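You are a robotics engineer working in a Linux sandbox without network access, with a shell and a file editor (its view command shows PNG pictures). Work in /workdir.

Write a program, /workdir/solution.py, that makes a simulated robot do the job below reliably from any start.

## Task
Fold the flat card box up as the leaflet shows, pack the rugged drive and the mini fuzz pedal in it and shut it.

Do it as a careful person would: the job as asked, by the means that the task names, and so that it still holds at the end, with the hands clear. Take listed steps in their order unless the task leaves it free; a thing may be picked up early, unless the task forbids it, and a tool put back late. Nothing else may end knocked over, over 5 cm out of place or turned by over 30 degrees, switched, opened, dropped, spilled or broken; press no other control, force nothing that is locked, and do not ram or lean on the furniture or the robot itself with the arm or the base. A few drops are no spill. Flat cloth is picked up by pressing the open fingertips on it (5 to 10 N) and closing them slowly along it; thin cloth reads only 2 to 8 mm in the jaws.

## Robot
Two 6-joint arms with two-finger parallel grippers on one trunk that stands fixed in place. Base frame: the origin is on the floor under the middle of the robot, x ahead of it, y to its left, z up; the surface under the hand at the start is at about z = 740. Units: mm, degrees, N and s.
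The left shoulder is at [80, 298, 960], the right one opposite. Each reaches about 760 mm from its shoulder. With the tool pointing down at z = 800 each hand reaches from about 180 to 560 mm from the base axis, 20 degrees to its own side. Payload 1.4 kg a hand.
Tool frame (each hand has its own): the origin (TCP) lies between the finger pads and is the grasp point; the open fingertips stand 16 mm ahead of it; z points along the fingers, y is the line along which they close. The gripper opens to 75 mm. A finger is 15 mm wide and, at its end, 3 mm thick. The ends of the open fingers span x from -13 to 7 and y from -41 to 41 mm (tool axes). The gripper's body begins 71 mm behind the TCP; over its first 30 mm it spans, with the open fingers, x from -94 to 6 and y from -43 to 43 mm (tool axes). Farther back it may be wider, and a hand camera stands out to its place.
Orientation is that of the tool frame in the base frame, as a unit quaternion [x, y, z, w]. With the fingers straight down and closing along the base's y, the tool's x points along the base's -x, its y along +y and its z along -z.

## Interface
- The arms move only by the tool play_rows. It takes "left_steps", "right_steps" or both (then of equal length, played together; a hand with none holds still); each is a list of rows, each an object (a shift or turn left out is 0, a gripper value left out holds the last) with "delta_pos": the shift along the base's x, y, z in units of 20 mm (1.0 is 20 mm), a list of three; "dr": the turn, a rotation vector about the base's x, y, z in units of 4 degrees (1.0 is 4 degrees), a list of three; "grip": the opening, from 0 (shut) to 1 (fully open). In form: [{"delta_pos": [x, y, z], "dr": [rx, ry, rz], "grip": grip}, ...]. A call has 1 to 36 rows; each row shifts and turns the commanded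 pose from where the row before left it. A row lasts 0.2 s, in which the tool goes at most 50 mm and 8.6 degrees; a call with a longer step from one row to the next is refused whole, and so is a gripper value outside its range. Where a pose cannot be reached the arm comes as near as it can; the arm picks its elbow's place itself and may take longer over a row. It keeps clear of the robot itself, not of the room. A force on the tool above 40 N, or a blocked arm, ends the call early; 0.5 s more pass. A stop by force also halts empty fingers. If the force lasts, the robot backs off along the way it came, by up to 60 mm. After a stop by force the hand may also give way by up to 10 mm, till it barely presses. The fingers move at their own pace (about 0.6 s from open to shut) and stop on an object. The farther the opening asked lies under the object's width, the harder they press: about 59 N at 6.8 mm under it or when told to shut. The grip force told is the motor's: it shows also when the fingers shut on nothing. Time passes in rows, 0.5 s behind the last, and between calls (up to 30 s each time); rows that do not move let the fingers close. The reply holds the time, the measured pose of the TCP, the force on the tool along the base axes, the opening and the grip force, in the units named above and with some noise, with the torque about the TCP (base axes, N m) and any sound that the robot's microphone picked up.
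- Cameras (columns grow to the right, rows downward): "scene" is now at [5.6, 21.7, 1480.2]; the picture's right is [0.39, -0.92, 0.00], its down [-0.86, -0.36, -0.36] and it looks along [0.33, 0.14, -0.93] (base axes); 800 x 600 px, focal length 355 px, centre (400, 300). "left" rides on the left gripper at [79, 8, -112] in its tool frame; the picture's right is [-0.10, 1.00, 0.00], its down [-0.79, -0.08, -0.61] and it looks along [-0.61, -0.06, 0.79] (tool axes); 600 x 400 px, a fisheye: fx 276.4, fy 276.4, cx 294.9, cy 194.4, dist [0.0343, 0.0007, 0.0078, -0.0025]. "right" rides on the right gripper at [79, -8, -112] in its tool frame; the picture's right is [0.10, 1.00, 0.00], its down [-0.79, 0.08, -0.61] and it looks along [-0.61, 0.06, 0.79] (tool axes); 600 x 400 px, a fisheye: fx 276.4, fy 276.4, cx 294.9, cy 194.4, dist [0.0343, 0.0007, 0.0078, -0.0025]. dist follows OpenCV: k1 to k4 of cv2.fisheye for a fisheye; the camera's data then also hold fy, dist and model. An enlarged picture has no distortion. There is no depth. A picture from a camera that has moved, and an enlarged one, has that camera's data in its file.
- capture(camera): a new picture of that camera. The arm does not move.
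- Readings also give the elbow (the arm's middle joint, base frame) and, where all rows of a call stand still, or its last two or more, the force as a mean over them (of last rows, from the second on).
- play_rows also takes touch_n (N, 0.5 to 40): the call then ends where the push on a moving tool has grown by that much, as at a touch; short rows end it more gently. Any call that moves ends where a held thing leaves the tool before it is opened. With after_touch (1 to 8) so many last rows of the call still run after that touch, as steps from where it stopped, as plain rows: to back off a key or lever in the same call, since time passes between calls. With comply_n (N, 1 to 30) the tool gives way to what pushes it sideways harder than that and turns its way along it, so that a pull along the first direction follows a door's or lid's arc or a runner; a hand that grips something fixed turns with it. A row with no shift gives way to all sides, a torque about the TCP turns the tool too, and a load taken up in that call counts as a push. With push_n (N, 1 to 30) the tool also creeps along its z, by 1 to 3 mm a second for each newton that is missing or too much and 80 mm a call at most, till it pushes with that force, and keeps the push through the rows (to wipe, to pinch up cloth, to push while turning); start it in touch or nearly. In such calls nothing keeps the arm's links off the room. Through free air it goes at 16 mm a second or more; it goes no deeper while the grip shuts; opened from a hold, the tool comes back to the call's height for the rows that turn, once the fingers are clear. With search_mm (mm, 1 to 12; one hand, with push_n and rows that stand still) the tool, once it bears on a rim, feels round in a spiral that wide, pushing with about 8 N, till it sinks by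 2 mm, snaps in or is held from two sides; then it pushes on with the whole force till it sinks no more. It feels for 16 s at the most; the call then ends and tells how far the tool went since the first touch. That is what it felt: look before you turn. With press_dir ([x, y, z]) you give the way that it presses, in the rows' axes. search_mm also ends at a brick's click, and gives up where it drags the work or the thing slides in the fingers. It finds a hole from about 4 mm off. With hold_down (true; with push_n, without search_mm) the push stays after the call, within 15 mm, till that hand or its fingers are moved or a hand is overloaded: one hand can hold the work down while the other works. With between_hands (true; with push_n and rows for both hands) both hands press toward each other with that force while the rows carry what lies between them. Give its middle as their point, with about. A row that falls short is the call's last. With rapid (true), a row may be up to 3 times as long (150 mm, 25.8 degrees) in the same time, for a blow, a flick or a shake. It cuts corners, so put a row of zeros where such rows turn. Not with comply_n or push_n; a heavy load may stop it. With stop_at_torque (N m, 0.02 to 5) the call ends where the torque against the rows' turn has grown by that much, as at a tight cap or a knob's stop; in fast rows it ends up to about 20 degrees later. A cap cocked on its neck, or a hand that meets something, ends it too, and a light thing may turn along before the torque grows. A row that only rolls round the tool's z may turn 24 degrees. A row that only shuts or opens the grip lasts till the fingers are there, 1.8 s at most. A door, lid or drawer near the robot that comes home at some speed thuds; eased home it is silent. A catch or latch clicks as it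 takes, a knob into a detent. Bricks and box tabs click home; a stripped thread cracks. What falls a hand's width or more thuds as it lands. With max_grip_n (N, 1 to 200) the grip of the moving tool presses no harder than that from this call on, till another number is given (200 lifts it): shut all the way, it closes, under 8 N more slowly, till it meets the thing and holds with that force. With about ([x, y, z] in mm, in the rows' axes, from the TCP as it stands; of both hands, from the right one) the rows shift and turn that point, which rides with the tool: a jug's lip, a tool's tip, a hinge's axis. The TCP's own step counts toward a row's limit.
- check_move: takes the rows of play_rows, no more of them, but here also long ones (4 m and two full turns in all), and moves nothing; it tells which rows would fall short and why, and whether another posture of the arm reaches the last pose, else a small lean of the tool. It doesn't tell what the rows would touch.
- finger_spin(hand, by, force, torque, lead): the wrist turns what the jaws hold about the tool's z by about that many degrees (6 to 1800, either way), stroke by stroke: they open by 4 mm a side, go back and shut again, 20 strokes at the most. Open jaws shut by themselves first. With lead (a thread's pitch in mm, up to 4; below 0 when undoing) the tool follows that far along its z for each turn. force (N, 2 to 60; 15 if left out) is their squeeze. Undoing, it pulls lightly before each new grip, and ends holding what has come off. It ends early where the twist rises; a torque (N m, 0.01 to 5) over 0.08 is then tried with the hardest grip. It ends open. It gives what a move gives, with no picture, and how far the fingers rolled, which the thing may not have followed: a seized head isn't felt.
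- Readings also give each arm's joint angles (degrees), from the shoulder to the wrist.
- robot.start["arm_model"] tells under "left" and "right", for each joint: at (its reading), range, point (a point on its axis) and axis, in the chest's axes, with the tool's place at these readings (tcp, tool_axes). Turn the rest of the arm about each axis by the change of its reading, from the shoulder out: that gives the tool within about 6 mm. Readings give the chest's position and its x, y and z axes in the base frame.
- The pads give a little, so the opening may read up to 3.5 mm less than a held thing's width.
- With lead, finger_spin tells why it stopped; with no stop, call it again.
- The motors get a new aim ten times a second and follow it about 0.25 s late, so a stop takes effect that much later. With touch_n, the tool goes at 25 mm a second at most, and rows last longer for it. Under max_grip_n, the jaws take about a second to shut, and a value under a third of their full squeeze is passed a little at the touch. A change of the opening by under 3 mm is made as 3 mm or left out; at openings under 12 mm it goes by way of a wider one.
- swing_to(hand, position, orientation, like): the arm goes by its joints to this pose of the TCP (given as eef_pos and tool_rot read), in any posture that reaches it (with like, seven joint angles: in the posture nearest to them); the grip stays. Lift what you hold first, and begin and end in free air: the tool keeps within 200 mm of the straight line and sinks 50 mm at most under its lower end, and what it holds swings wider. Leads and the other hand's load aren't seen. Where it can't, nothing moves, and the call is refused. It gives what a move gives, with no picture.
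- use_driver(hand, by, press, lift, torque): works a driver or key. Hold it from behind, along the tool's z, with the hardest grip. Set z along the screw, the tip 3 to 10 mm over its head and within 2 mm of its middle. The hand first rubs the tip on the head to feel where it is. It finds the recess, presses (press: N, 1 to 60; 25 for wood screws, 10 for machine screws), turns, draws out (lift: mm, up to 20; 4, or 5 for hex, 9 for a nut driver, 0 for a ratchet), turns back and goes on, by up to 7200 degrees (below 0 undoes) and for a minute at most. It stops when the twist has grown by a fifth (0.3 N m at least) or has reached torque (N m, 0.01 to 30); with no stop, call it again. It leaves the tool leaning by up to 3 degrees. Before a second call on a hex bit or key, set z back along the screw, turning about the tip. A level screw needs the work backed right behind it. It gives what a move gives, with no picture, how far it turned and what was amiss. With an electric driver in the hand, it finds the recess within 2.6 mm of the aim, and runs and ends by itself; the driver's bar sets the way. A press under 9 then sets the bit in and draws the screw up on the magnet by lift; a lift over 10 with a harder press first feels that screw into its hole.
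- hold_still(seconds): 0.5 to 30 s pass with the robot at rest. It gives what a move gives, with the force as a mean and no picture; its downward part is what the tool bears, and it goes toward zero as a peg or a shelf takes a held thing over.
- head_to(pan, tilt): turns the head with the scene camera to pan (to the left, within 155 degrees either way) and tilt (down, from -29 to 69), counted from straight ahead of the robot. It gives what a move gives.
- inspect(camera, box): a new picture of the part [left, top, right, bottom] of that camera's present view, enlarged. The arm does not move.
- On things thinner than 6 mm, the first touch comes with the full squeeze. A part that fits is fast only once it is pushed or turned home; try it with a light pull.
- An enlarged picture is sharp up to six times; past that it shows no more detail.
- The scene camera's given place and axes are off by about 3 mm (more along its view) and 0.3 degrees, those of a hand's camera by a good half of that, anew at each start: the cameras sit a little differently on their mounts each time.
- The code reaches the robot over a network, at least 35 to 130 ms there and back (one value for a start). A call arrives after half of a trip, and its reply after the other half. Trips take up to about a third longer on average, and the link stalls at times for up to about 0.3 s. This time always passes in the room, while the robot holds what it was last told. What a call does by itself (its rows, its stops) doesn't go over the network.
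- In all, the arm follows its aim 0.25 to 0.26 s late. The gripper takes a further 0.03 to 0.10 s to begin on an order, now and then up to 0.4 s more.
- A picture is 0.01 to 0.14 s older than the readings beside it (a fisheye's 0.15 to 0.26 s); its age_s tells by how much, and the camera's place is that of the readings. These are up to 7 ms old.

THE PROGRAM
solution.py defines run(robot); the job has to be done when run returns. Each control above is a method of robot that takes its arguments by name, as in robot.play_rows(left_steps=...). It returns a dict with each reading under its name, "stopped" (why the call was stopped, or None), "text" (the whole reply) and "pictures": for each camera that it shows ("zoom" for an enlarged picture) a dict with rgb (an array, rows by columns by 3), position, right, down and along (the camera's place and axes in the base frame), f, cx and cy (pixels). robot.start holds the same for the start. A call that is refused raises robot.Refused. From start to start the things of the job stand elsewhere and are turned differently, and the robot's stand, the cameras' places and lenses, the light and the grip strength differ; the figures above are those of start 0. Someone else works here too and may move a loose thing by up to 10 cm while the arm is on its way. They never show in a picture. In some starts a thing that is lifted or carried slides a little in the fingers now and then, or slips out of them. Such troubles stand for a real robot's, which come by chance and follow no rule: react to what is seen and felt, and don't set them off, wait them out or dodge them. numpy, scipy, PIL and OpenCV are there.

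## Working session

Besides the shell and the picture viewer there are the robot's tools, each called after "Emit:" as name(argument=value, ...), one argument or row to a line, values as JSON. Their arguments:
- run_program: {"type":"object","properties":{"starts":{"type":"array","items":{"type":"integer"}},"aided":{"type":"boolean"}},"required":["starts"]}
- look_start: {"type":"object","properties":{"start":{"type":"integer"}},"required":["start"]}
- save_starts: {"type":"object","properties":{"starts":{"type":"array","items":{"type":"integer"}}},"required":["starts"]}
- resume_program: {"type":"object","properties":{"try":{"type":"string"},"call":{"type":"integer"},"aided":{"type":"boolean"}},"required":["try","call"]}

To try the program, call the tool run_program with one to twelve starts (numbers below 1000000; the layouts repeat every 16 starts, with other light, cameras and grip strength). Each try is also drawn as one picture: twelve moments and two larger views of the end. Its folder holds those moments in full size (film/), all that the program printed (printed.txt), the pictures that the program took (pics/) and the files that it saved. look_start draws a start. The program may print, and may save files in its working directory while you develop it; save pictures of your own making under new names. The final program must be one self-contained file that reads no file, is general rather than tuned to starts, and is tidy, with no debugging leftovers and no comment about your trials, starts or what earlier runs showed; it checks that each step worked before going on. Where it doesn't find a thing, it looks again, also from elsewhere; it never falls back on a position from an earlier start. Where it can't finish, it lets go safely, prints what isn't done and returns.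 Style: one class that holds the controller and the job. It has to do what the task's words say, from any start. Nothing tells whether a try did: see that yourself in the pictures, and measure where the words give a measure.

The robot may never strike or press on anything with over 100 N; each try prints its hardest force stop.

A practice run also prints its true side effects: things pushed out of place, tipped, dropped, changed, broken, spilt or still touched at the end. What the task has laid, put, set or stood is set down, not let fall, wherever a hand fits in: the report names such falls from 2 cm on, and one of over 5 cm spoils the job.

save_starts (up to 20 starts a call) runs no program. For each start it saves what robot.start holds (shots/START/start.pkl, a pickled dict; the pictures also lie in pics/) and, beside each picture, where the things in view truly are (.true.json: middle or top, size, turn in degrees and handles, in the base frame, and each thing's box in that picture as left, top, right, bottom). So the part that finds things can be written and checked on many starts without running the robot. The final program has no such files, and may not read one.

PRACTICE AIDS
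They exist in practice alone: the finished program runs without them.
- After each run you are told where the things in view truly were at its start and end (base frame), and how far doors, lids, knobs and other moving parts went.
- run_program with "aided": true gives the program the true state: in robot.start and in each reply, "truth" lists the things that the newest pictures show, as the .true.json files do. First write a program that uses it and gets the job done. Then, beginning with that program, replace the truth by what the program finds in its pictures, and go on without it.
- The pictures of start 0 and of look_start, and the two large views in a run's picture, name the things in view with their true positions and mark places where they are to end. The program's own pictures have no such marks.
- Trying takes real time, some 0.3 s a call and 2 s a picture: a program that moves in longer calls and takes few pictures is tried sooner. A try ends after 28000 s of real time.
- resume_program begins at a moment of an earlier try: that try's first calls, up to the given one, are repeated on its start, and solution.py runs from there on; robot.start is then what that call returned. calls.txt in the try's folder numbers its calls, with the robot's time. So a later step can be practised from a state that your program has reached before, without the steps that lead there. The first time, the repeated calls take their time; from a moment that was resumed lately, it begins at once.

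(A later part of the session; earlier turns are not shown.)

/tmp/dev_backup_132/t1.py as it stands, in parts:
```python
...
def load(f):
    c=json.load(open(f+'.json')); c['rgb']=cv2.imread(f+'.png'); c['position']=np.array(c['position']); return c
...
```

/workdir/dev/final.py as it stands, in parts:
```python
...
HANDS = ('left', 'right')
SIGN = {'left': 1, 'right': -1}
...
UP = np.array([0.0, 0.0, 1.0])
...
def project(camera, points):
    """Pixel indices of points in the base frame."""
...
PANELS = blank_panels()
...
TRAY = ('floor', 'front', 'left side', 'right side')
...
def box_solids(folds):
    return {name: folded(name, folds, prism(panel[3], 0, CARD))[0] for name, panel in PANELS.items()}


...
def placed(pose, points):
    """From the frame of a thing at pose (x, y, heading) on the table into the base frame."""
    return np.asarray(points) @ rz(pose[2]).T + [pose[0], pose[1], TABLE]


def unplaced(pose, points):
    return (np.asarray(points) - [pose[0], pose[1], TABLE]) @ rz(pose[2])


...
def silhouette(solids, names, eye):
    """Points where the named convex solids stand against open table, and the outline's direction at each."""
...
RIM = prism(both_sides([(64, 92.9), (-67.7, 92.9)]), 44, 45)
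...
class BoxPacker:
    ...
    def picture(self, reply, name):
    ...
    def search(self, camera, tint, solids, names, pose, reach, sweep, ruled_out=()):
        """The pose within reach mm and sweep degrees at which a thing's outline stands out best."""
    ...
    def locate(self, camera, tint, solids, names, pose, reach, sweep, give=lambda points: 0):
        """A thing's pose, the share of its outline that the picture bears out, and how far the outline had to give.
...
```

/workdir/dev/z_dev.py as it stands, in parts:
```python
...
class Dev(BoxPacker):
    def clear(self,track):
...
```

View /workdir/runs/143_start1037/film.png

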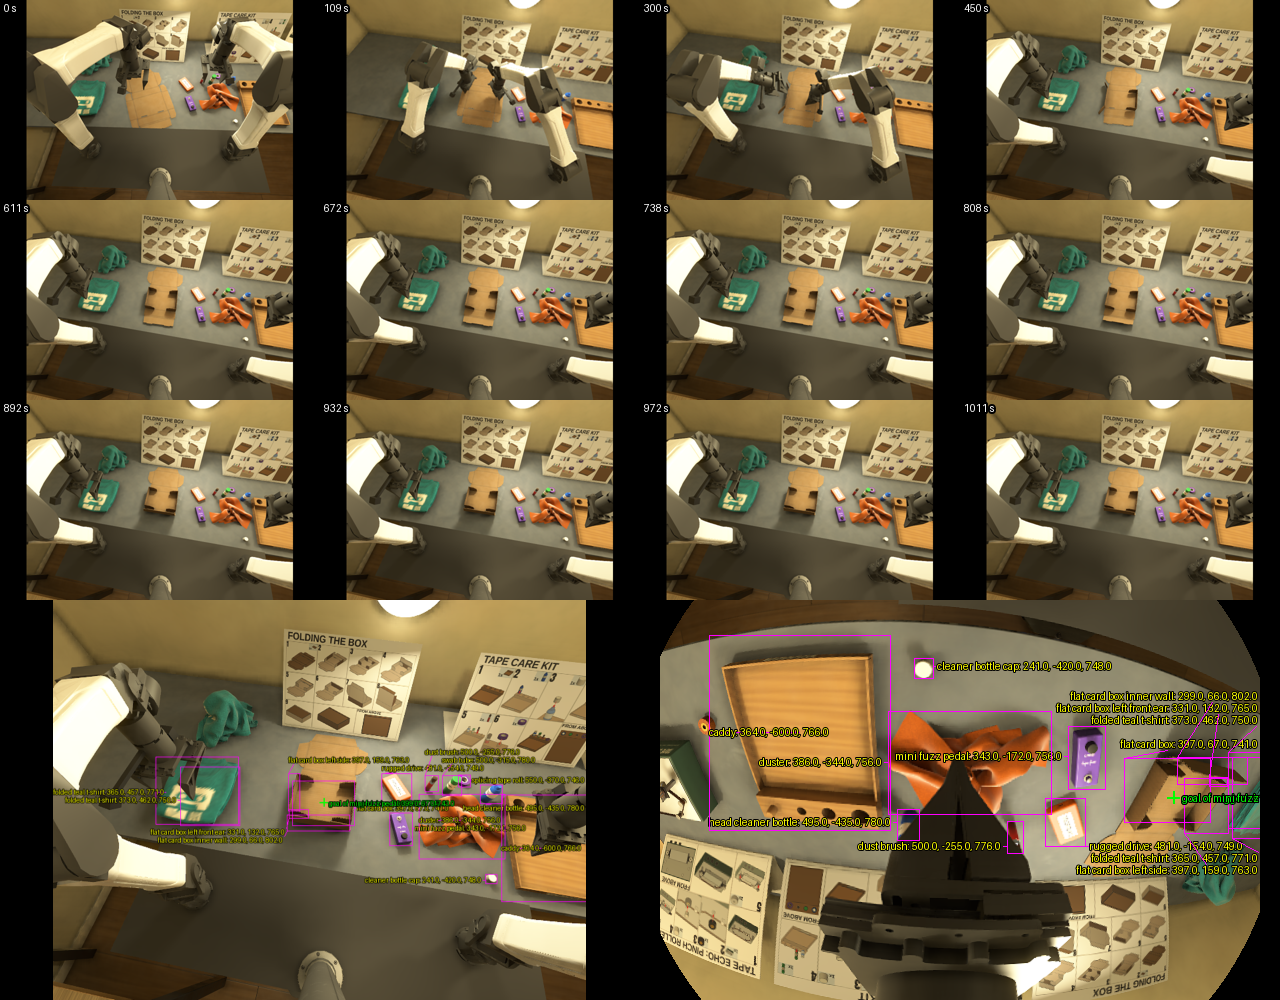

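```bash
cd /workdir && cat > dev/pc.py <<'EOF'
# pc.py run t0 t1 : pictures with their call numbers and times
import sys,glob,os
d=glob.glob(f'/workdir/runs/{sys.argv[1]}')[0]
calls=[l.split() for l in open(d+'/calls.txt') if l[0].isdigit()]
pc=[c for c in calls if c[3] in('capture','inspect')]
pics=sorted(os.path.basename(p) for p in glob.glob(d+'/pics/*.png') if not os.path.basename(p).startswith('000'))
pics=pics[len(pics)-len(pc):]
last=None;out=''
for c,p in zip(pc,pics):
    if float(sys.argv[2])<=float(c[1])<=float(sys.argv[3]):
        if last is None or int(c[0])>last+1: out+=f'\ncall {c[0]} t {c[1]}:'
        out+=' '+p[:-4]; last=int(c[0])
print(out)
EOF
python3 dev/pc.py 143_start1037 540 1020; python3 dev/pc.py 143_start1050 850 1100; python3 dev/pc.py 143_start1066 880 1060; cat dev/mont.py
```

```text
call 325 t 556.4: 363_zoom 364_zoom
call 337 t 582.0: 375_zoom 376_scene 377_zoom 378_scene 379_zoom 380_scene 381_zoom 382_zoom
call 357 t 611.1: 395_scene 396_zoom 397_scene 398_zoom 399_scene 400_zoom 401_zoom 402_zoom 403_zoom
call 378 t 644.1: 416_zoom 417_scene 418_zoom 419_scene 420_zoom 421_scene 422_zoom
call 398 t 672.4: 436_scene 437_zoom 438_scene 439_zoom 440_scene 441_zoom 442_zoom 443_zoom
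call 417 t 703.3: 455_zoom 456_scene 457_zoom 458_scene 459_zoom 460_scene 461_zoom 462_zoom
call 444 t 735.8: 482_scene 483_zoom 484_scene 485_zoom 486_scene 487_zoom 488_zoom 489_zoom 490_zoom 491_zoom
call 456 t 747.6: 494_right
call 458 t 750.6: 496_zoom 497_zoom
call 471 t 777.4: 510_zoom 511_scene 512_zoom 513_scene 514_zoom 515_scene 516_zoom
call 492 t 807.0: 531_scene 532_zoom 533_scene 534_zoom 535_scene 536_zoom 537_zoom 538_zoom
call 519 t 851.1: 558_zoom 559_scene 560_zoom 561_scene 562_zoom 563_scene 564_zoom 565_zoom 566_zoom
call 544 t 891.3: 583_zoom 584_scene 585_zoom 586_scene 587_zoom 588_scene 589_zoom 590_zoom 591_zoom
call 569 t 931.8: 608_zoom 609_scene 610_zoom 611_scene 612_zoom 613_scene 614_zoom 615_zoom 616_zoom 617_zoom
call 594 t 971.6: 633_zoom 634_scene 635_zoom 636_scene 637_zoom 638_scene 639_zoom 640_zoom 641_zoom
call 618 t 1011.3: 657_zoom

call 472 t 850.3: 515_zoom 516_zoom
call 521 t 964.3: 566_zoom
call 542 t 1009.5: 588_zoom 589_scene 590_zoom
call 555 t 1030.6: 601_zoom
call 570 t 1055.6: 616_zoom
call 579 t 1073.7: 626_zoom

call 528 t 944.7: 573_zoom
call 548 t 987.3: 594_zoom
call 556 t 1002.1: 602_zoom 603_scene 604_zoom
call 582 t 1055.4: 629_zoom 630_scene 631_zoom
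import sys,cv2,numpy as np,glob,os
# usage: mont.py cols scale files...   -> pics/m.png
cols=int(sys.argv[1]); sc=float(sys.argv[2]); fs=sys.argv[3:]
ims=[]
W,H=int(800*sc),int(600*sc)
for f in fs:
    im=cv2.imread(f); k=min(W/im.shape[1],H/im.shape[0]); im=cv2.resize(im,None,fx=k,fy=k,interpolation=cv2.INTER_AREA)
    o=np.zeros((H,W,3),np.uint8); o[:im.shape[0],:im.shape[1]]=im[:H,:W]
    cv2.putText(o,os.path.basename(f)[:-4],(4,16),0,0.5,(0,0,0),3);cv2.putText(o,os.path.basename(f)[:-4],(4,16),0,0.5,(255,255,255),1); ims.append(o)
while len(ims)%cols: ims.append(np.zeros((H,W,3),np.uint8))
cv2.imwrite('/workdir/pics/m.png',np.vstack([np.hstack(ims[i:i+cols]) for i in range(0,len(ims),cols)]))
```

```bash
cd /workdir && python3 dev/mont.py 4 0.6 runs/143_start1037/pics/{364,382,403,416,443,462,488,489,497,538,558,657}_zoom.png && cp pics/m.png pics/f1037.png; python3 dev/mont.py 4 0.6 runs/143_start1050/pics/{566,590,601,616,626}_zoom.png runs/143_start1066/pics/{573,594,604}_zoom.png && cp pics/m.png pics/f1050.png; sed -n 521,580p runs/143_start1050/calls.txt | tr '\n' ';'
```

```text
521 964.3 s inspect;522 966.1 s play_rows;523 967.9 s play_rows;524 969.1 s play_rows;525 970.3 s play_rows;526 972.1 s play_rows;527 977.1 s play_rows;528 979.7 s hold_still;529 981.9 s play_rows;530 983.5 s play_rows;531 984.9 s play_rows;532 987.9 s play_rows;533 989.9 s play_rows;534 991.7 s play_rows;535 993.3 s play_rows;536 996.7 s play_rows;537 998.3 s play_rows;538 999.3 s play_rows;539 1003.1 s play_rows;540 1005.8 s play_rows;541 1009.4 s play_rows;542 1009.5 s inspect;543 1009.8 s capture;544 1010.3 s inspect;545 1014.2 s play_rows;546 1015.4 s play_rows;547 1017.2 s play_rows;548 1018.6 s play_rows;549 1020.0 s play_rows;550 1021.4 s play_rows;551 1022.9 s play_rows;552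 1024.8 s play_rows;553 1026.9 s play_rows;554 1030.5 s play_rows;555 1030.6 s inspect;556 1034.5 s play_rows;557 1035.7 s play_rows;558 1036.9 s play_rows;559 1038.1 s play_rows;560 1039.3 s play_rows;561 1041.2 s play_rows;562 1042.2 s play_rows;563 1043.4 s play_rows;564 1044.6 s play_rows;565 1045.8 s play_rows;566 1047.5 s play_rows;567 1050.3 s play_rows;568 1051.9 s play_rows;569 1055.5 s play_rows;570 1055.6 s inspect;571 1059.7 s play_rows;572 1060.9 s play_rows;573 1062.7 s play_rows;574 1063.7 s play_rows;575 1065.3 s play_rows;576 1068.1 s play_rows;577 1069.7 s play_rows;578 1073.6 s play_rows;579 1073.7 s inspect;
```

View /workdir/pics/f1037.png

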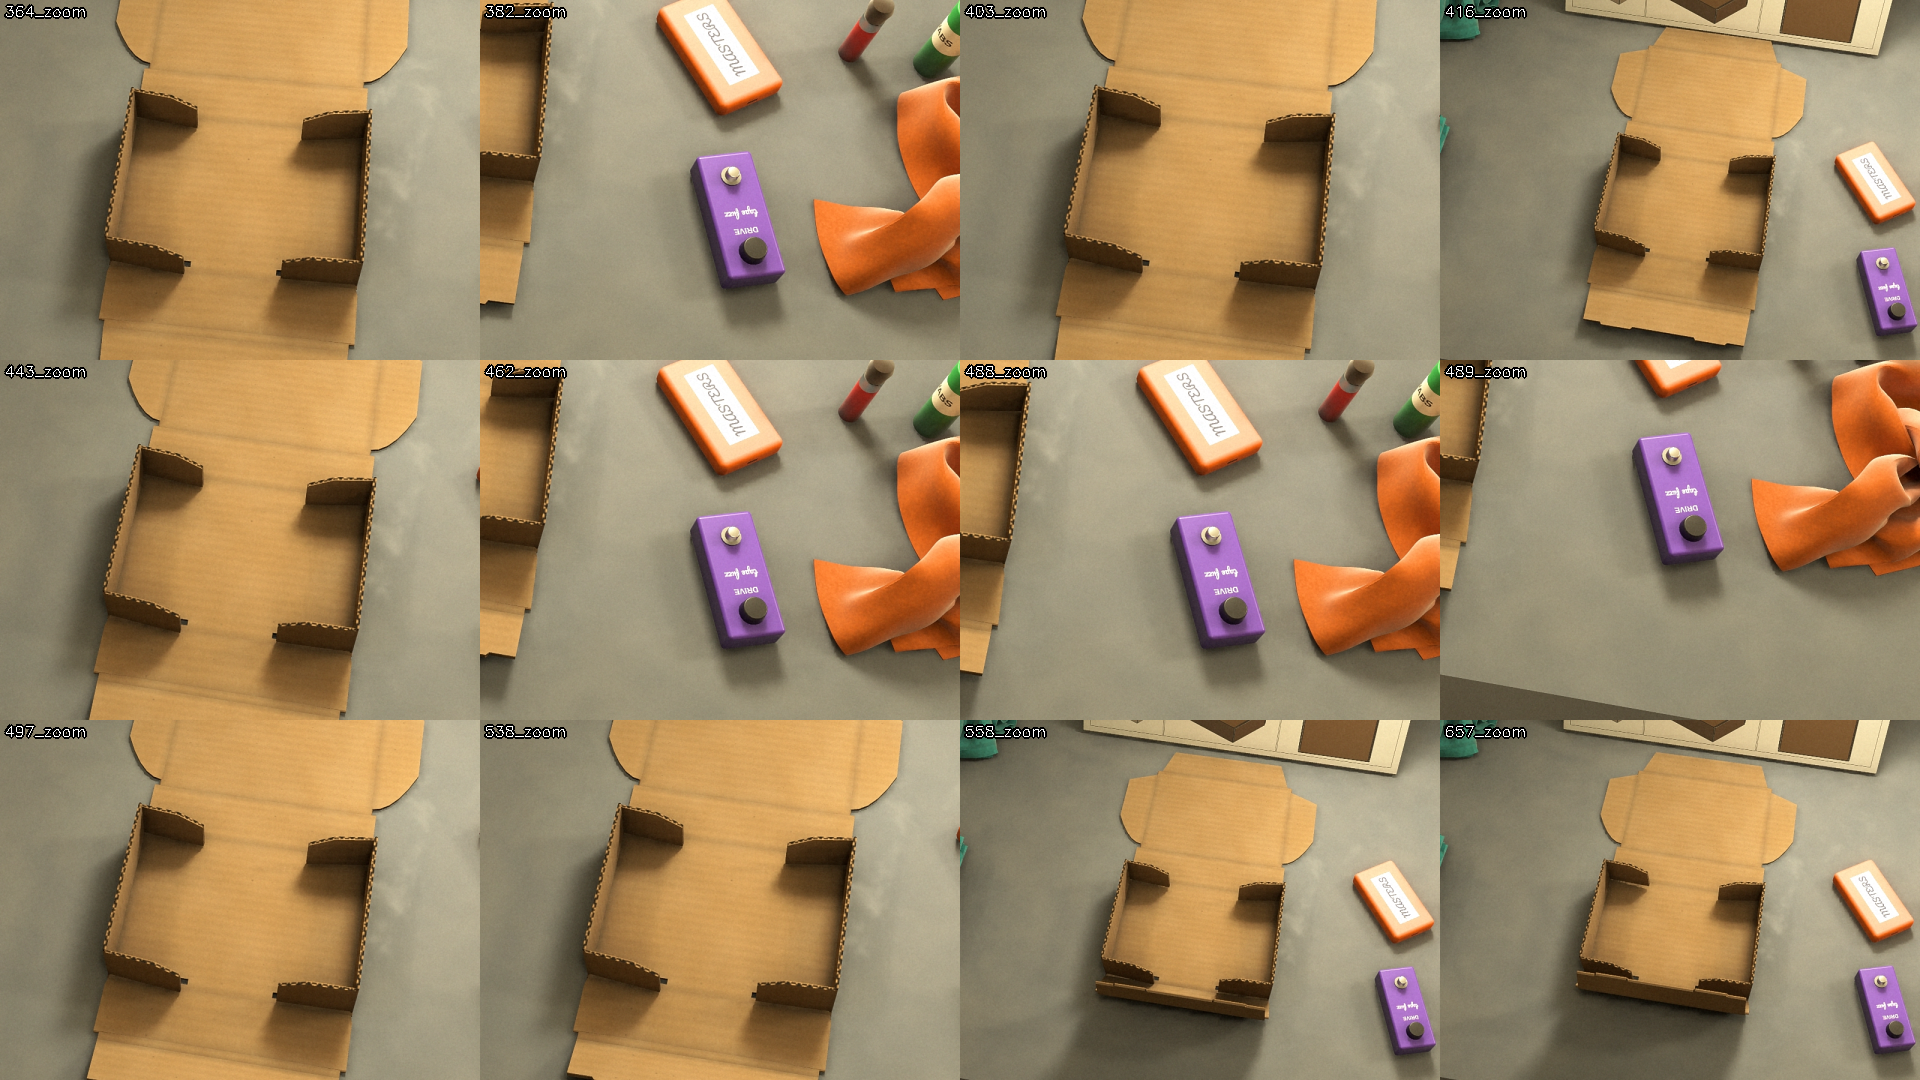

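View /workdir/pics/f1050.png

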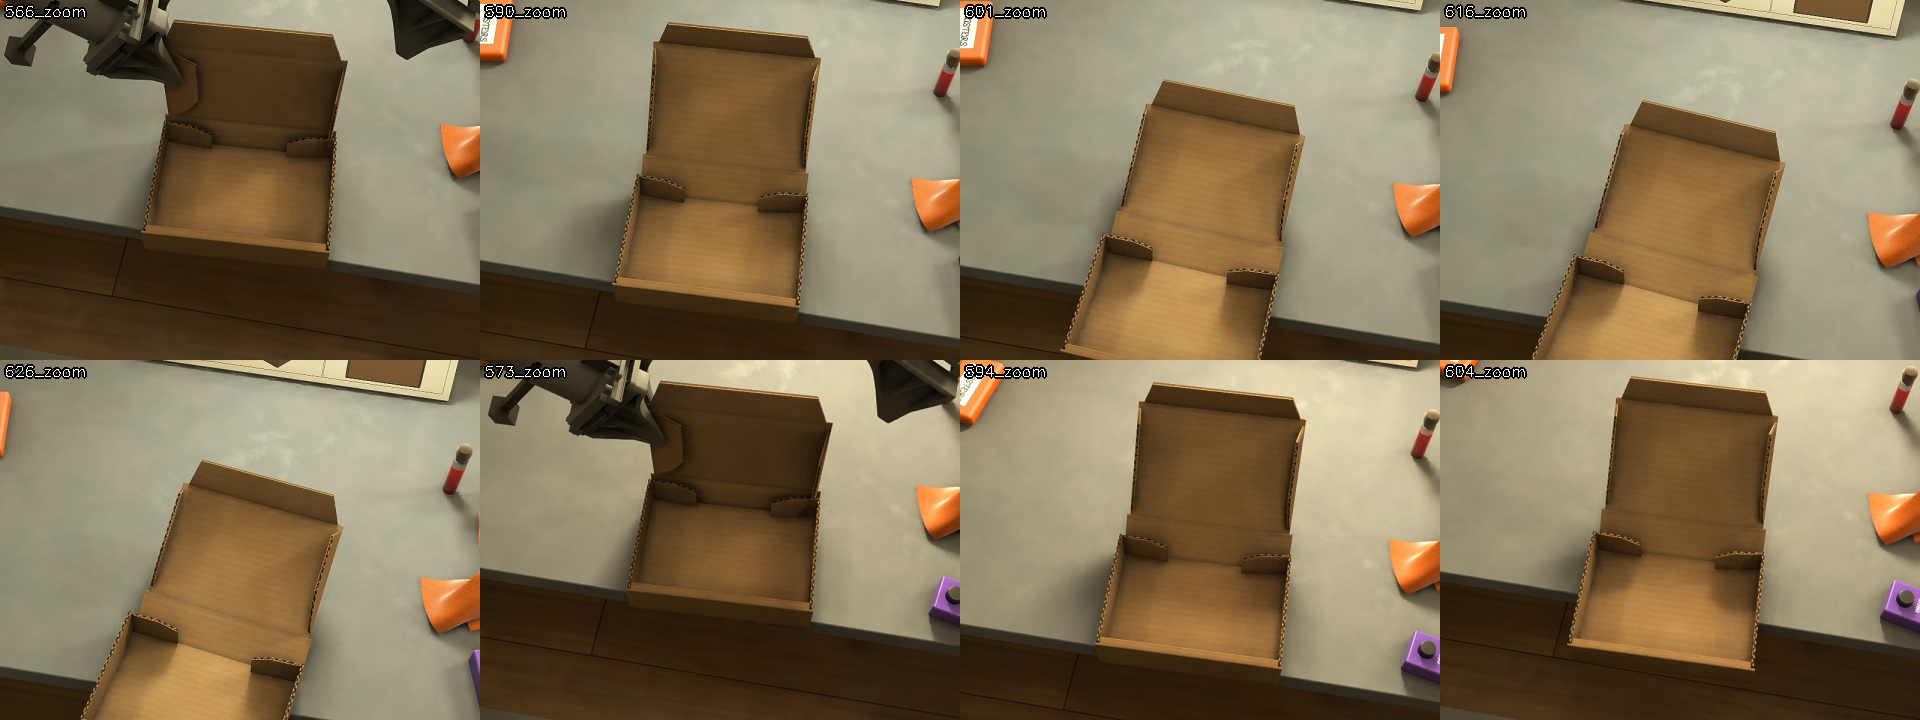

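```bash
cd /workdir && cat > dev/off.py <<'EOF'
# offline helpers for runs of the final build
import numpy as np, glob, json, cv2, os
src=''.join(open(f).read() for f in sorted(glob.glob('/workdir/dev/[a-e]_*.py')))
exec(src,globals())
np.set_printoptions(precision=1,suppress=True,linewidth=200)
class Off(BoxPacker):
    def __init__(s,run):
        now={h+k:v for h in HANDS for k,v in (('_eef_pos',[300,SIGN[h]*300,1000]),('_tool_rot',[0,1,0,0]))}
        class R: start=now
        super().__init__(R); s.d=glob.glob(f'/workdir/runs/{run}')[0]+'/pics/'
        s.names=sorted(os.path.basename(p)[:-4] for p in glob.glob(s.d+'*.png') if '000_' not in p)
        solids=box_solids({}); s.overview=s.cam(s.names[0])
        s.box=s.search(s.overview,'card',solids,PANELS,np.array([430.,100,0]),450,180)
        s.box,share,h=s.locate(s.cam(s.names[1]),'card',solids,PANELS,s.box,30,6,lambda p:UP); s.scene_shift[2]-=h
    def note(s,*a): pass
    def cam(s,n):
        c=json.load(open(s.d+n+'.json')); c['rgb']=cv2.imread(s.d+n+'.png')[...,::-1].copy()
        c=s.picture({'pictures':{'x':c}},'x'); return dict(c,position=c['position']+s.scene_shift)
    def draw(s,c,pose,solids,names,col,im=None):
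        im=c['rgb'][...,::-1].copy() if im is None else im
        for p in project(c,placed(pose,silhouette(solids,names,unplaced(pose,c['position']))[0])): cv2.circle(im,tuple(np.int32(np.rint(p)).tolist()),1,col,-1)
        return im
EOF
cat > /tmp/t2.py <<'EOF'
exec(open('/workdir/dev/off.py').read())
ims=[]
for run,names in (('143_start1050',['566_zoom','588_zoom','590_zoom','601_zoom','616_zoom','626_zoom']),('143_start1066',['573_zoom','594_zoom','602_zoom','604_zoom'])):
    b=Off(run); b.box=np.array([400.,72,0])
    b.folds.update({'front':89,'top':85,'inner':95,'left side':89,'right side':89,'back':47,'lid':3,'flap':52,'left wing':98,'right wing':98,**{h+e:92 for h in HANDS for e in(' front ear',' back ear')}})
    for k,n in enumerate(names):
        c=b.cam(n); solids=box_solids({**b.folds,**({'back':86,'lid':4,'flap':0} if k==0 else {})})
        pose,share,_=b.locate(c,'card',solids,TRAY,b.box,50,21)
        rim={'rim':RIM,'back':solids['back'],'lid':solids['lid']}
        p2,s2,_=b.locate(c,'lit',rim,['rim'],pose,13,3)
        p3,s3,_=b.locate(c,'lit',rim,['rim'],b.box,60,21)
        print(run,n,pose,round(share,2),'| lit',p2,round(s2,2),'| wide lit',p3,round(s3,2))
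        im=b.draw(c,pose,solids,TRAY,(0,255,0)); im=b.draw(c,p2,rim,['rim'],(255,0,255),im); cv2.imwrite(f'/tmp/{run[-4:]}_{n}.png',im)
        best=max((pose,share),(p2,s2),key=lambda x:x[1])
        if best[1]>.45: b.box=best[0]
EOF
python3 /tmp/t2.py; python3 dev/mont.py 3 0.8 /tmp/1050_{566,590,601,616}_zoom.png /tmp/1066_{594,604}_zoom.png
```

```text
143_start1050 566_zoom [387.2  68.8   1.7] 0.19 | lit [388.6  69.8   3.3] 0.73 | wide lit [388.6  69.8   3.3] 0.73
143_start1050 588_zoom [386.4  69.9   1.4] 0.19 | lit [387.7  70.6   2.5] 0.74 | wide lit [387.7  70.6   2.5] 0.74
143_start1050 590_zoom [387.6  71.5   3.1] 0.21 | lit [387.6  70.5   2.5] 0.72 | wide lit [387.6  70.5   2.5] 0.72
143_start1050 601_zoom [434.5  74.1  -1.1] 0.32 | lit [433.1  73.4  -2. ] 0.23 | wide lit [336.1  76.7  -2.4] 0.25
143_start1050 616_zoom [362.8  75.9  -5. ] 0.12 | lit [350.9  76.9  -5.7] 0.27 | wide lit [446.2  70.3  -6.9] 0.35
143_start1050 626_zoom [373.   75.2  -7.5] 0.14 | lit [366.1  75.8  -7.6] 0.3 | wide lit [452.3  67.4  -8.3] 0.32
143_start1066 573_zoom [394.1  69.3   4.2] 0.18 | lit [391.9  68.2   2.7] 0.71 | wide lit [391.9  68.2   2.7] 0.71
143_start1066 594_zoom [406.6  72.2   1.9] 0.64 | lit [419.1  71.5   2.3] 0.29 | wide lit [390.   70.3   1.7] 0.75
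143_start1066 602_zoom [398.4  78.5   4.2] 0.23 | lit [394.1  77.4   4.2] 0.28 | wide lit [351.   74.1   1.6] 0.21
143_start1066 604_zoom [398.4  78.6   4.3] 0.21 | lit [394.6  77.5   4.4] 0.26 | wide lit [356.9  74.2   3.9] 0.29
```

View /workdir/pics/m.png

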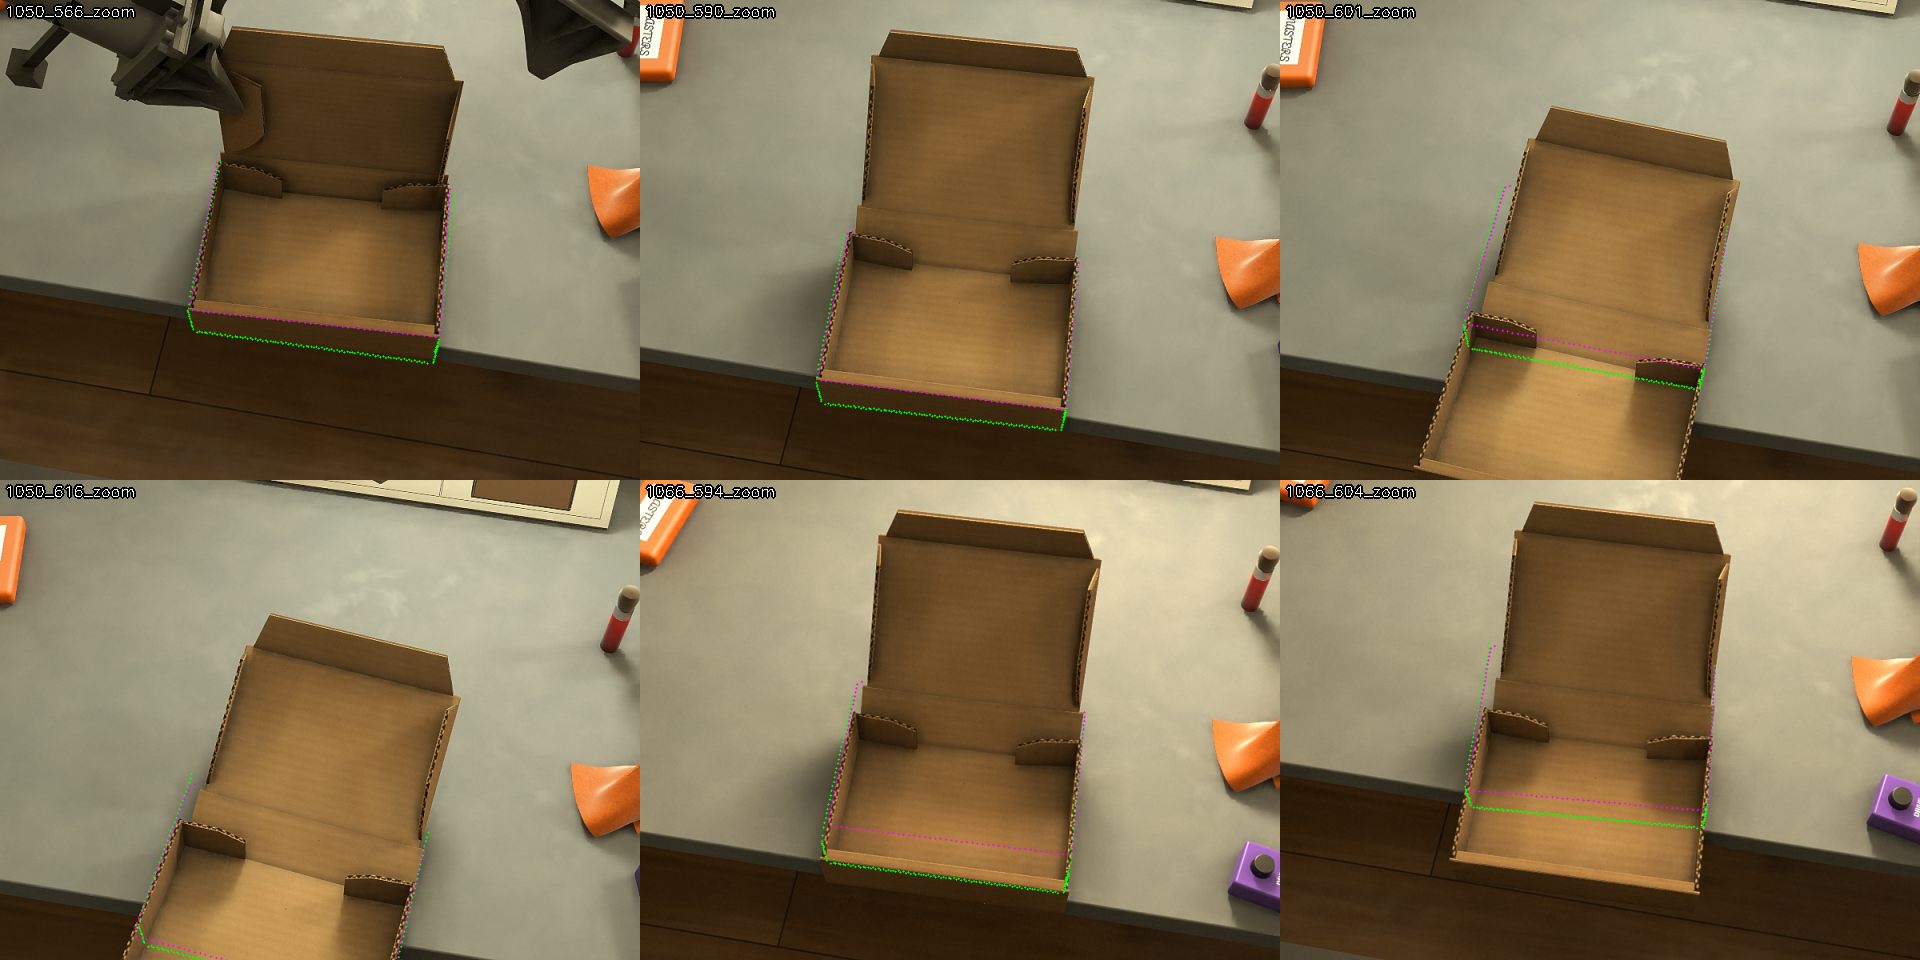

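```bash
cd /workdir && cat dev/replay.py; cat dev/rg.sh; cat > dev/e6.py <<'EOF'

WATCH={'pry':((-110,0,10),220),'crease_top':((-60,30,40),220)}
def experiment(d):
    W=dict(WATCH); WATCH.clear()
    d.job('build_front')
    WATCH.update(W)
    global TRIES
    TRIES=4
    d.note('ERRORS',d.errors,d.drag)
    d.job('build_back')
EOF
NODRY=1 python3 dev/mk.py dev/e6.py
```

```text
# offline vision on the pictures of a final-build run
import glob,pickle,numpy as np,cv2,re,json,sys
from PIL import Image
exec(''.join(open(f).read() for f in sorted(glob.glob('/workdir/dev/[a-e]_*.py'))))
np.set_printoptions(precision=1,suppress=True,linewidth=200)
class R: start=pickle.load(open('/workdir/shots/24/start.pkl','rb'))
class Off(BoxPacker):
    quiet=False
    def note(s,*a):
        if not s.quiet: print('   ',*a)
    def at(s,run,n):
        s.files=[f for f in sorted(glob.glob(f'/workdir/runs/{run}/pics/*.png')) if int(f.split('/')[-1][:3])>=n]
    def call(s,name,**k):
        if name not in('capture','inspect'): return dict(text='')
        f=s.files.pop(0); j=json.load(open(f[:-4]+'.json')); j['rgb']=np.array(Image.open(f).convert('RGB'))
        return dict(pictures={f.split('_')[-1][:-4]:j})
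b=Off(R)
def survey(run):
    b.at(run,1); b.find_blank()
    for n in ITEMS: b.find_item(n)
    b.map_table(); b.choose_bench()
#!/bin/bash
# rg.sh run from to [pattern] : compact log lines of a call range
cd /workdir; awk -v a=$2 -v b=$3 '$1>=a && $1<=b' runs/$1/log.txt | grep -Ev "MARK| flute " | grep -E "${4:-.}" | sed -E 's/ +/ /g; s/\[ /[/g; s/ \]/]/g; s/ mv//; s/\.[0-9]?([] ])/\1/g' | { [ -z "$F" ] && sed -E 's/ F \[[^]]*\]//' || cat; } | cut -c1-${W:-110}
```

Emit:
run_program(
  starts=[1037],
  aided=true,
)

```text
start 1037: the program ran to its end; ended at 750 s after 439 calls; force stops 0; side effects: none; picture: runs/144_start1037/film.png
truly, at the start (base frame, mm): flat card box middle [332.0, 72.0, 741.0], turned -71.0 degrees; rugged drive middle [481.0, -154.0, 749.0], turned -56.0 degrees; flat card box inside top [333.0, 72.0, 743.0], turned -71.0 degrees; mini fuzz pedal middle [343.0, -172.0, 756.0], turned 107.0 degrees; dust brush middle [500.0, -255.0, 776.0], turned -90.0 degrees; duster middle [386.0, -344.0, 756.0], its own corners [[372.0, -228.0, 742.0], [313.0, -317.0, 741.0], [302.0, -437.0, 741.0], [453.0, -351.0, 741.0]], 29% lying open; swab tube middle [500.0, -315.0, 780.0], turned -90.0 degrees; flat card box left side middle [296.0, 179.0, 741.0], turned to 0.0 degrees (shut 90.0, open 0.0); flat card box front wall middle [248.0, 43.0, 741.0], turned to -0.0 degrees (shut 90.0, open 0.0); flat card box back wall middle [415.0, 100.0, 741.0], turned to -0.0 degrees (shut 90.0, open 0.0); flat card box left front ear middle [210.0, 150.0, 741.0], turned to -0.0 degrees (shut 90.0, open 0.0); flat card box left back ear middle [379.0, 207.0, 741.0], turned to 0.0 degrees (shut 90.0, open 0.0); flat card box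 wall top middle [225.0, 35.0, 741.0], turned to -0.0 degrees (shut 90.0, open 0.0); flat card box inner wall middle [202.0, 27.0, 741.0], turned to -0.0 degrees (shut 90.0, open 0.0); flat card box right front ear middle [283.0, -64.0, 741.0], turned to 0.0 degrees (shut 90.0, open 0.0); head cleaner bottle middle [495.0, -435.0, 780.0], turned -90.0 degrees
truly, at the end (base frame, mm): flat card box middle [397.0, 51.0, 741.0], turned -86.0 degrees; rugged drive middle [481.0, -154.0, 749.0], turned -56.0 degrees; flat card box inside top [399.0, 51.0, 743.0], turned -86.0 degrees; mini fuzz pedal middle [343.0, -172.0, 756.0], turned 107.0 degrees; cleaner bottle cap middle [241.0, -420.0, 748.0], turned 90.0 degrees; folded teal t-shirt middle [365.0, 457.0, 771.0], turned -89.0 degrees; duster middle [386.0, -344.0, 756.0], its own corners [[372.0, -228.0, 742.0], [313.0, -317.0, 741.0], [302.0, -437.0, 741.0], [453.0, -351.0, 741.0]], 29% lying open; folded teal t-shirt middle [373.0, 462.0, 750.0], turned -91.0 degrees; head cleaner bottle middle [495.0, -435.0, 780.0], turned -90.0 degrees; swab tube middle [500.0, -315.0, 780.0], turned -90.0 degrees; dust brush middle [500.0, -255.0, 776.0], turned -90.0 degrees; flat card box left side middle [391.0, 142.0, 763.0], turned to 90.6 degrees (shut 90.0, open 0.0); flat card box left front ear middle [330.0, 111.0, 763.0], turned to 89.6 degrees (shut 90.0, open 0.0); caddy middle [364.0, -600.0, 766.0], turned -90.0 degrees; splicing tape roll middle [550.0, -370.0, 746.0], turned -90.0 degrees; flat card box wall top middle [334.0, 47.0, 785.0], turned to 79.5 degrees (shut 90.0, open 0.0)
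truly, parts that move: flat card box left side turns from 90 (shut) to 0 (open) degrees: 0 at the start, 0 to 157.7 on the way, 90.6 at the end; flat card box front wall turns from 90 (shut) to 0 (open) degrees: -0 at the start, -0.3 to 90.9 on the way, 89.4 at the end; flat card box back wall turns from 90 (shut) to 0 (open) degrees: -0 at the start, -0 to 0.2 on the way, 0.1 at the end; flat card box left front ear turns from 90 (shut) to 0 (open) degrees: -0 at the start, -68.4 to 158.6 on the way, 89.6 at the end; flat card box left back ear turns from 90 (shut) to 0 (open) degrees: 0 at the start, -68.4 to 162.6 on the way, 94.2 at the end; flat card box wall top turns from 90 (shut) to 0 (open) degrees: -0 at the start, -0 to 98.5 on the way, 79.5 at the end; flat card box inner wall turns from 90 (shut) to 0 (open) degrees: -0 at the start, -0 to 111.1 on the way, 99.3 at the end; flat card box right front ear turns from 90 (shut) to 0 (open) degrees: 0 at the start, -46.2 to 154.9 on the way, 89.6 at the end
```

```bash
cd /workdir && cp dev/final_143.py solution.py; awk '/MARK build_front/{f=1} f' runs/144_start1037/log.txt | grep -v -E " (item|flute) |mv (park|rise|travel|hold_floor|let_go)" | cut -c1-210 | head -90
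```

```text
326 === MARK build_front t 555.5
326 ERRORS {'left': array([-0.9, -0.1,  0.5, -0.2, -0.2, -2.9,  7.1, -3.1, -1.7, -1.2, -2.2,  0.5, -0.1,  0. ,  0.1]), 'right': array([-0.2,  0.4,  0.4,  2.3,  0.4,  0.8, 17.9,  1.2,  0. ,  0.6, -0.2, -1.9, -0.
326 === MARK build_front t 555.5
326 === MARK a10 t 555.5
326 TRY folding the front wall up
328 box [395.8  54.4   5.3] 1.0
341 box [395.8  54.4   5.3] 1.0
342 === MARK a11 t 570.2
342 TRY righting the right side
347   mv nudge_side r [  -1.7 -123.6   29.5] err [-1.7  1.4 -0.5] F [-0.2  1.   4.6] w 0.0
348   mv nudge_side r [  -0.4 -113.4   26.9] err [-0.4  1.6 -3.1] F [ 7.9  3.9 -3. ] w 0.0
353 box [395.8  54.3   5.3] 1.0
354 CHECK righting the right side True ls=88/89 rs=81/90 lf=92/92 rf=90/90 lb=94/95 rb=96/96 box [395.8  54.3   5.3] err [4.8 0.3 0.3] t0
356   mv pry l [-130.1   12.1   22.8] err [-0.5  2.1  0.4] F [-0.4 -0.2  3.2] w 74.2
357 SNAP  lb=94 lf=92 ls=88 rb=96 rf=90 rs=90 box=[391, 54, 741],5,t0
358   mv go l [-129.6   10.8    9.3] err [ 0.   0.8 -0.1] F [0.  0.2 4. ] w 74.2
359   mv pry l [-129.4   10.5    3.3] err [0.2 0.5 2.8] F [ 0.8  0.8 10.1] w 74.2
360 SNAP  
361   mv pry l [-129.5   11.9   -0.2] err [ 0.1  1.9 -0.6] F [-1.3  1.8 29.3] w 74.2
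362 SNAP  
362 tilt 4 1.5 0
363   mv pry l [-130.7   11.6    0.4] err [-1.2  1.6  0.9] F [ 4.3 -3.7 20.5] w 74.2
364 SNAP  
364 tilt 5.4 2.0 0
365   mv pry l [-130.9   12.     0.3] err [-1.4  2.   1.4] F [ 3.7 -3.9 21.6] w 74.2
366 SNAP  
366 tilt 6.3 2.1 0
367   mv pry l [-134.7    9.8    0. ] err [-9.7 -0.2  0.6] F [-1.2  1.8 27. ] w 56.7
368 SNAP  rf=89 box=[385, 53, 741],5,t0
369   mv pry l [-130.9   11.3   13.6] err [-14.6   1.3  -5.4] F [-10.6   4.4  21.6] w 42.7
370 SNAP  I=22 rf=86 rs=91 T=21
371   mv pry l [-132.7   11.    72.5] err [-2.5  1.  -2.5] F [ 4.1 -6.2 -0.8] w 74.9
372 SNAP  I=6 lf=91 rs=90 T=6 box=[397, 52, 742],5,t0
375 box [402.1  52.4   4.7] 1.0
380   mv raise_front l [-132.6   50.4   11.7] err [0.3 0.4 0.9] F [-0.3 -0.8  2.8] w 72.1
381   mv raise_front l [-121.1   48.4    5.9] err [ 4.8 -1.6  2.1] F [-9.7  7.7  6.2] w 69.3
382   mv follow l [-115.    49.    20.1] err [ 4.1 -1.   0.8] F [-2.  -3.4 -4.3] w 69.6
383   mv follow l [-110.5   49.2   31.7] err [ 3.4 -0.8 -0.2] F [-3.3  0.6 -4.9] w 69.3
384   mv follow l [-101.9   49.    48.9] err [ 2.1 -1.  -0.6] F [-1.7 -7.1 -1.4] w 69.3
385   mv follow l [-89.9  47.6  64.9] err [ 1.5 -2.4  1. ] F [-0.1 -6.9 -2.6] w 58.1
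386   mv follow l [-76.3  48.4  72.3] err [-0.7 -1.6  1.9] F [ 0.5 -6.4 -0.8] w 49.0
387   mv follow l [-48.5  46.4  77.7] err [ 6.7 -3.6  5.8] F [-9.3  4.4  2.9] w 42.0
388   mv follow l [-29.9  46.5  75.4] err [ 4.5 -3.5  4.1] F [-10.1   4.9   1.8] w 42.0
389   mv crease_top l [-24.7  47.7  74.8] err [10.1 -2.3  3.4] F [-10.7   0.8   1.2] w 42.3
389   mv crease_top r [  3.9 -31.2  -1.1] err  F [ 2.1  1.2 17.6] w 0.0
390 SNAP  F=91 I=16 lf=93 rf=93 rs=89 T=21 box=[397, 52, 741],4,t0
390 crease 0 7 16.7 25.9
391   mv crease_top l [-17.6  48.4  64.8] err [ 5.8 -1.6  0.6] F [-10.5   2.1   5.3] w 42.3
391   mv crease_top r [  4.2 -31.6  -2. ] err  F [ 5.9  3.9 22.8] w 0.0
392 SNAP  I=19 lf=96 rf=96 T=44
392 crease 32.8 7.4 23.8 16.1
393   mv crease_top l [-15.1  47.9  55.5] err [ 3.6 -2.1 -0.3] F [-6.6  0.6  7.5] w 42.0
393   mv crease_top r [  5.9 -33.5  -2.2] err  F [ 1.4  1.4 22.5] w 0.0
394 SNAP  T=65
394 crease 55.9 7.8 26.4 7.1
395   mv crease_top l [-16.6  47.6  45.3] err [ 0.9 -2.4 -2.6] F [ 0.1 -1.5  9.4] w 41.6
395   mv crease_top r [  7.2 -33.6  -1.9] err  F [-0.6  0.3 23.9] w 0.0
396 SNAP  lf=95 ls=89 rf=94 T=88
396 crease 75.0 8.2 25.1 -2.8
397   mv crease_top l [-18.   47.6  37.1] err [ 1.3 -2.4 -2.1] F [1.3 1.1 9.9] w 41.6
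397   mv crease_top r [  8.5 -33.1  -1.7] err  F [-0.4  1.1 22.7] w 0.0
398 SNAP  I=26 lf=93 ls=91 rf=92 rs=90 T=98
398 crease 96.4 8.6 23.7 -11.2
399   mv crease_top l [-24.3  50.7  58.7] err [-2.5  0.7 -3.4] F [ 0.2  0.6 -4.1] w 42.0
399   mv crease_top r [  7.7 -33.2  -2. ] err  F [ 4.1  2.7 23.6] w 0.0
400 SNAP  F=71 I=17 lf=89 rf=89 T=79
401   mv crease_top l [-57.7  49.5 108.4] err [ 1.6 -1.3 -0.3] F [ 2.1  1.3 -3.8] w 42.0
402 SNAP  F=51 I=13 T=56
408 box [402.5  52.2   4.4] 0.9
408 CHECK folding the front wall up True ls=91/89 rs=90/90 lf=89/92 rf=89/90 lb=94/95 rb=96/96 F=51/50 T=56/56 I=13/0 box [402.5  52.2   4.4] err [5.5 0.2 0.4] t0
408 === MARK a12 t 683.4
408 TRY locking the front wall
413   mv lock_front l [-97.9  50.1  68. ] err [-0.8  0.1 -0.9] F [0.8 0.7 3.9] w 0.0
414   mv lock_front l [-81.9  51.7  59.5] err [3.7 1.7 0.5] F [0.3 1.  5.1] w 30.1
415   mv lock_front l [-78.5  52.6  47.1] err [ 2.2  2.6 -0.2] F [-0.1 -0.9  5.5] w 54.2
416   mv lock_front l [-54.9  52.3  45.1] err [ 3.9  2.3 -0.4] F [-7.9  3.7  5. ] w 37.4
417   mv lock_front l [-50.6  52.4  37. ] err [ 3.1  2.4 -3.5] F [-6.   3.1  3.9] w 37.4
418   mv lock_front l [-50.4  53.6  27.1] err [ 1.1  3.6 -5.9] F [-5.7  2.3  5.4] w 37.4
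419   mv lock_front l [-49.2  54.1  19.9] err [ 2.9  4.1 -6. ] F [-3.8  1.9  6. ] w 37.4
420   mv lock_front l [-52.3  52.5  16.6] err [ 2.4  2.5 -3.8] F [-4.1  1.9  4.8] w 33.2
421   mv lock_front l [-54.3  51.2  15.5] err [ 3.8  1.2 -1. ] F [-5.6  3.4  5.1] w 25.5
422   mv lock_front l [-57.8  51.4  15.3] err [4.3 1.4 1.5] F [ 3.8  1.6 11.3] w 18.9
423   mv lock_front l [-61.5  52.1  15.2] err [2.  2.1 1.2] F [ 6.9 -1.8  0.5] w 8.8
424 TEXT ['heard: click, click']
424   mv lock_front l [-62.8  52.4  13.7] err [-2.6  2.4 -0.3] F [-10.2   2.4   8.4] w 14.0
425   mv lock_front l [-66.6  51.5  11.8] err [-4.3  1.5 -2.2] F [ 7.5 -2.4 -3. ] w 39.9
431 box [402.8  52.    4.2] 0.9
433   mv go l [-66.6  32.5  53.3] err [-3.3  2.5 -2.7] F [-0.2  1.8  3.7] w 30.1
434   mv go l [-63.2  31.   55.4] err [ 0.1  1.  -0.6] F [ 0.9  0.8 -4.5] w 30.1
435   mv straddle_wall l [-64.4  30.7  25.8] err [-1.1  0.7  1.8] F [-0.7 -0.3  4.9] w 30.1
```

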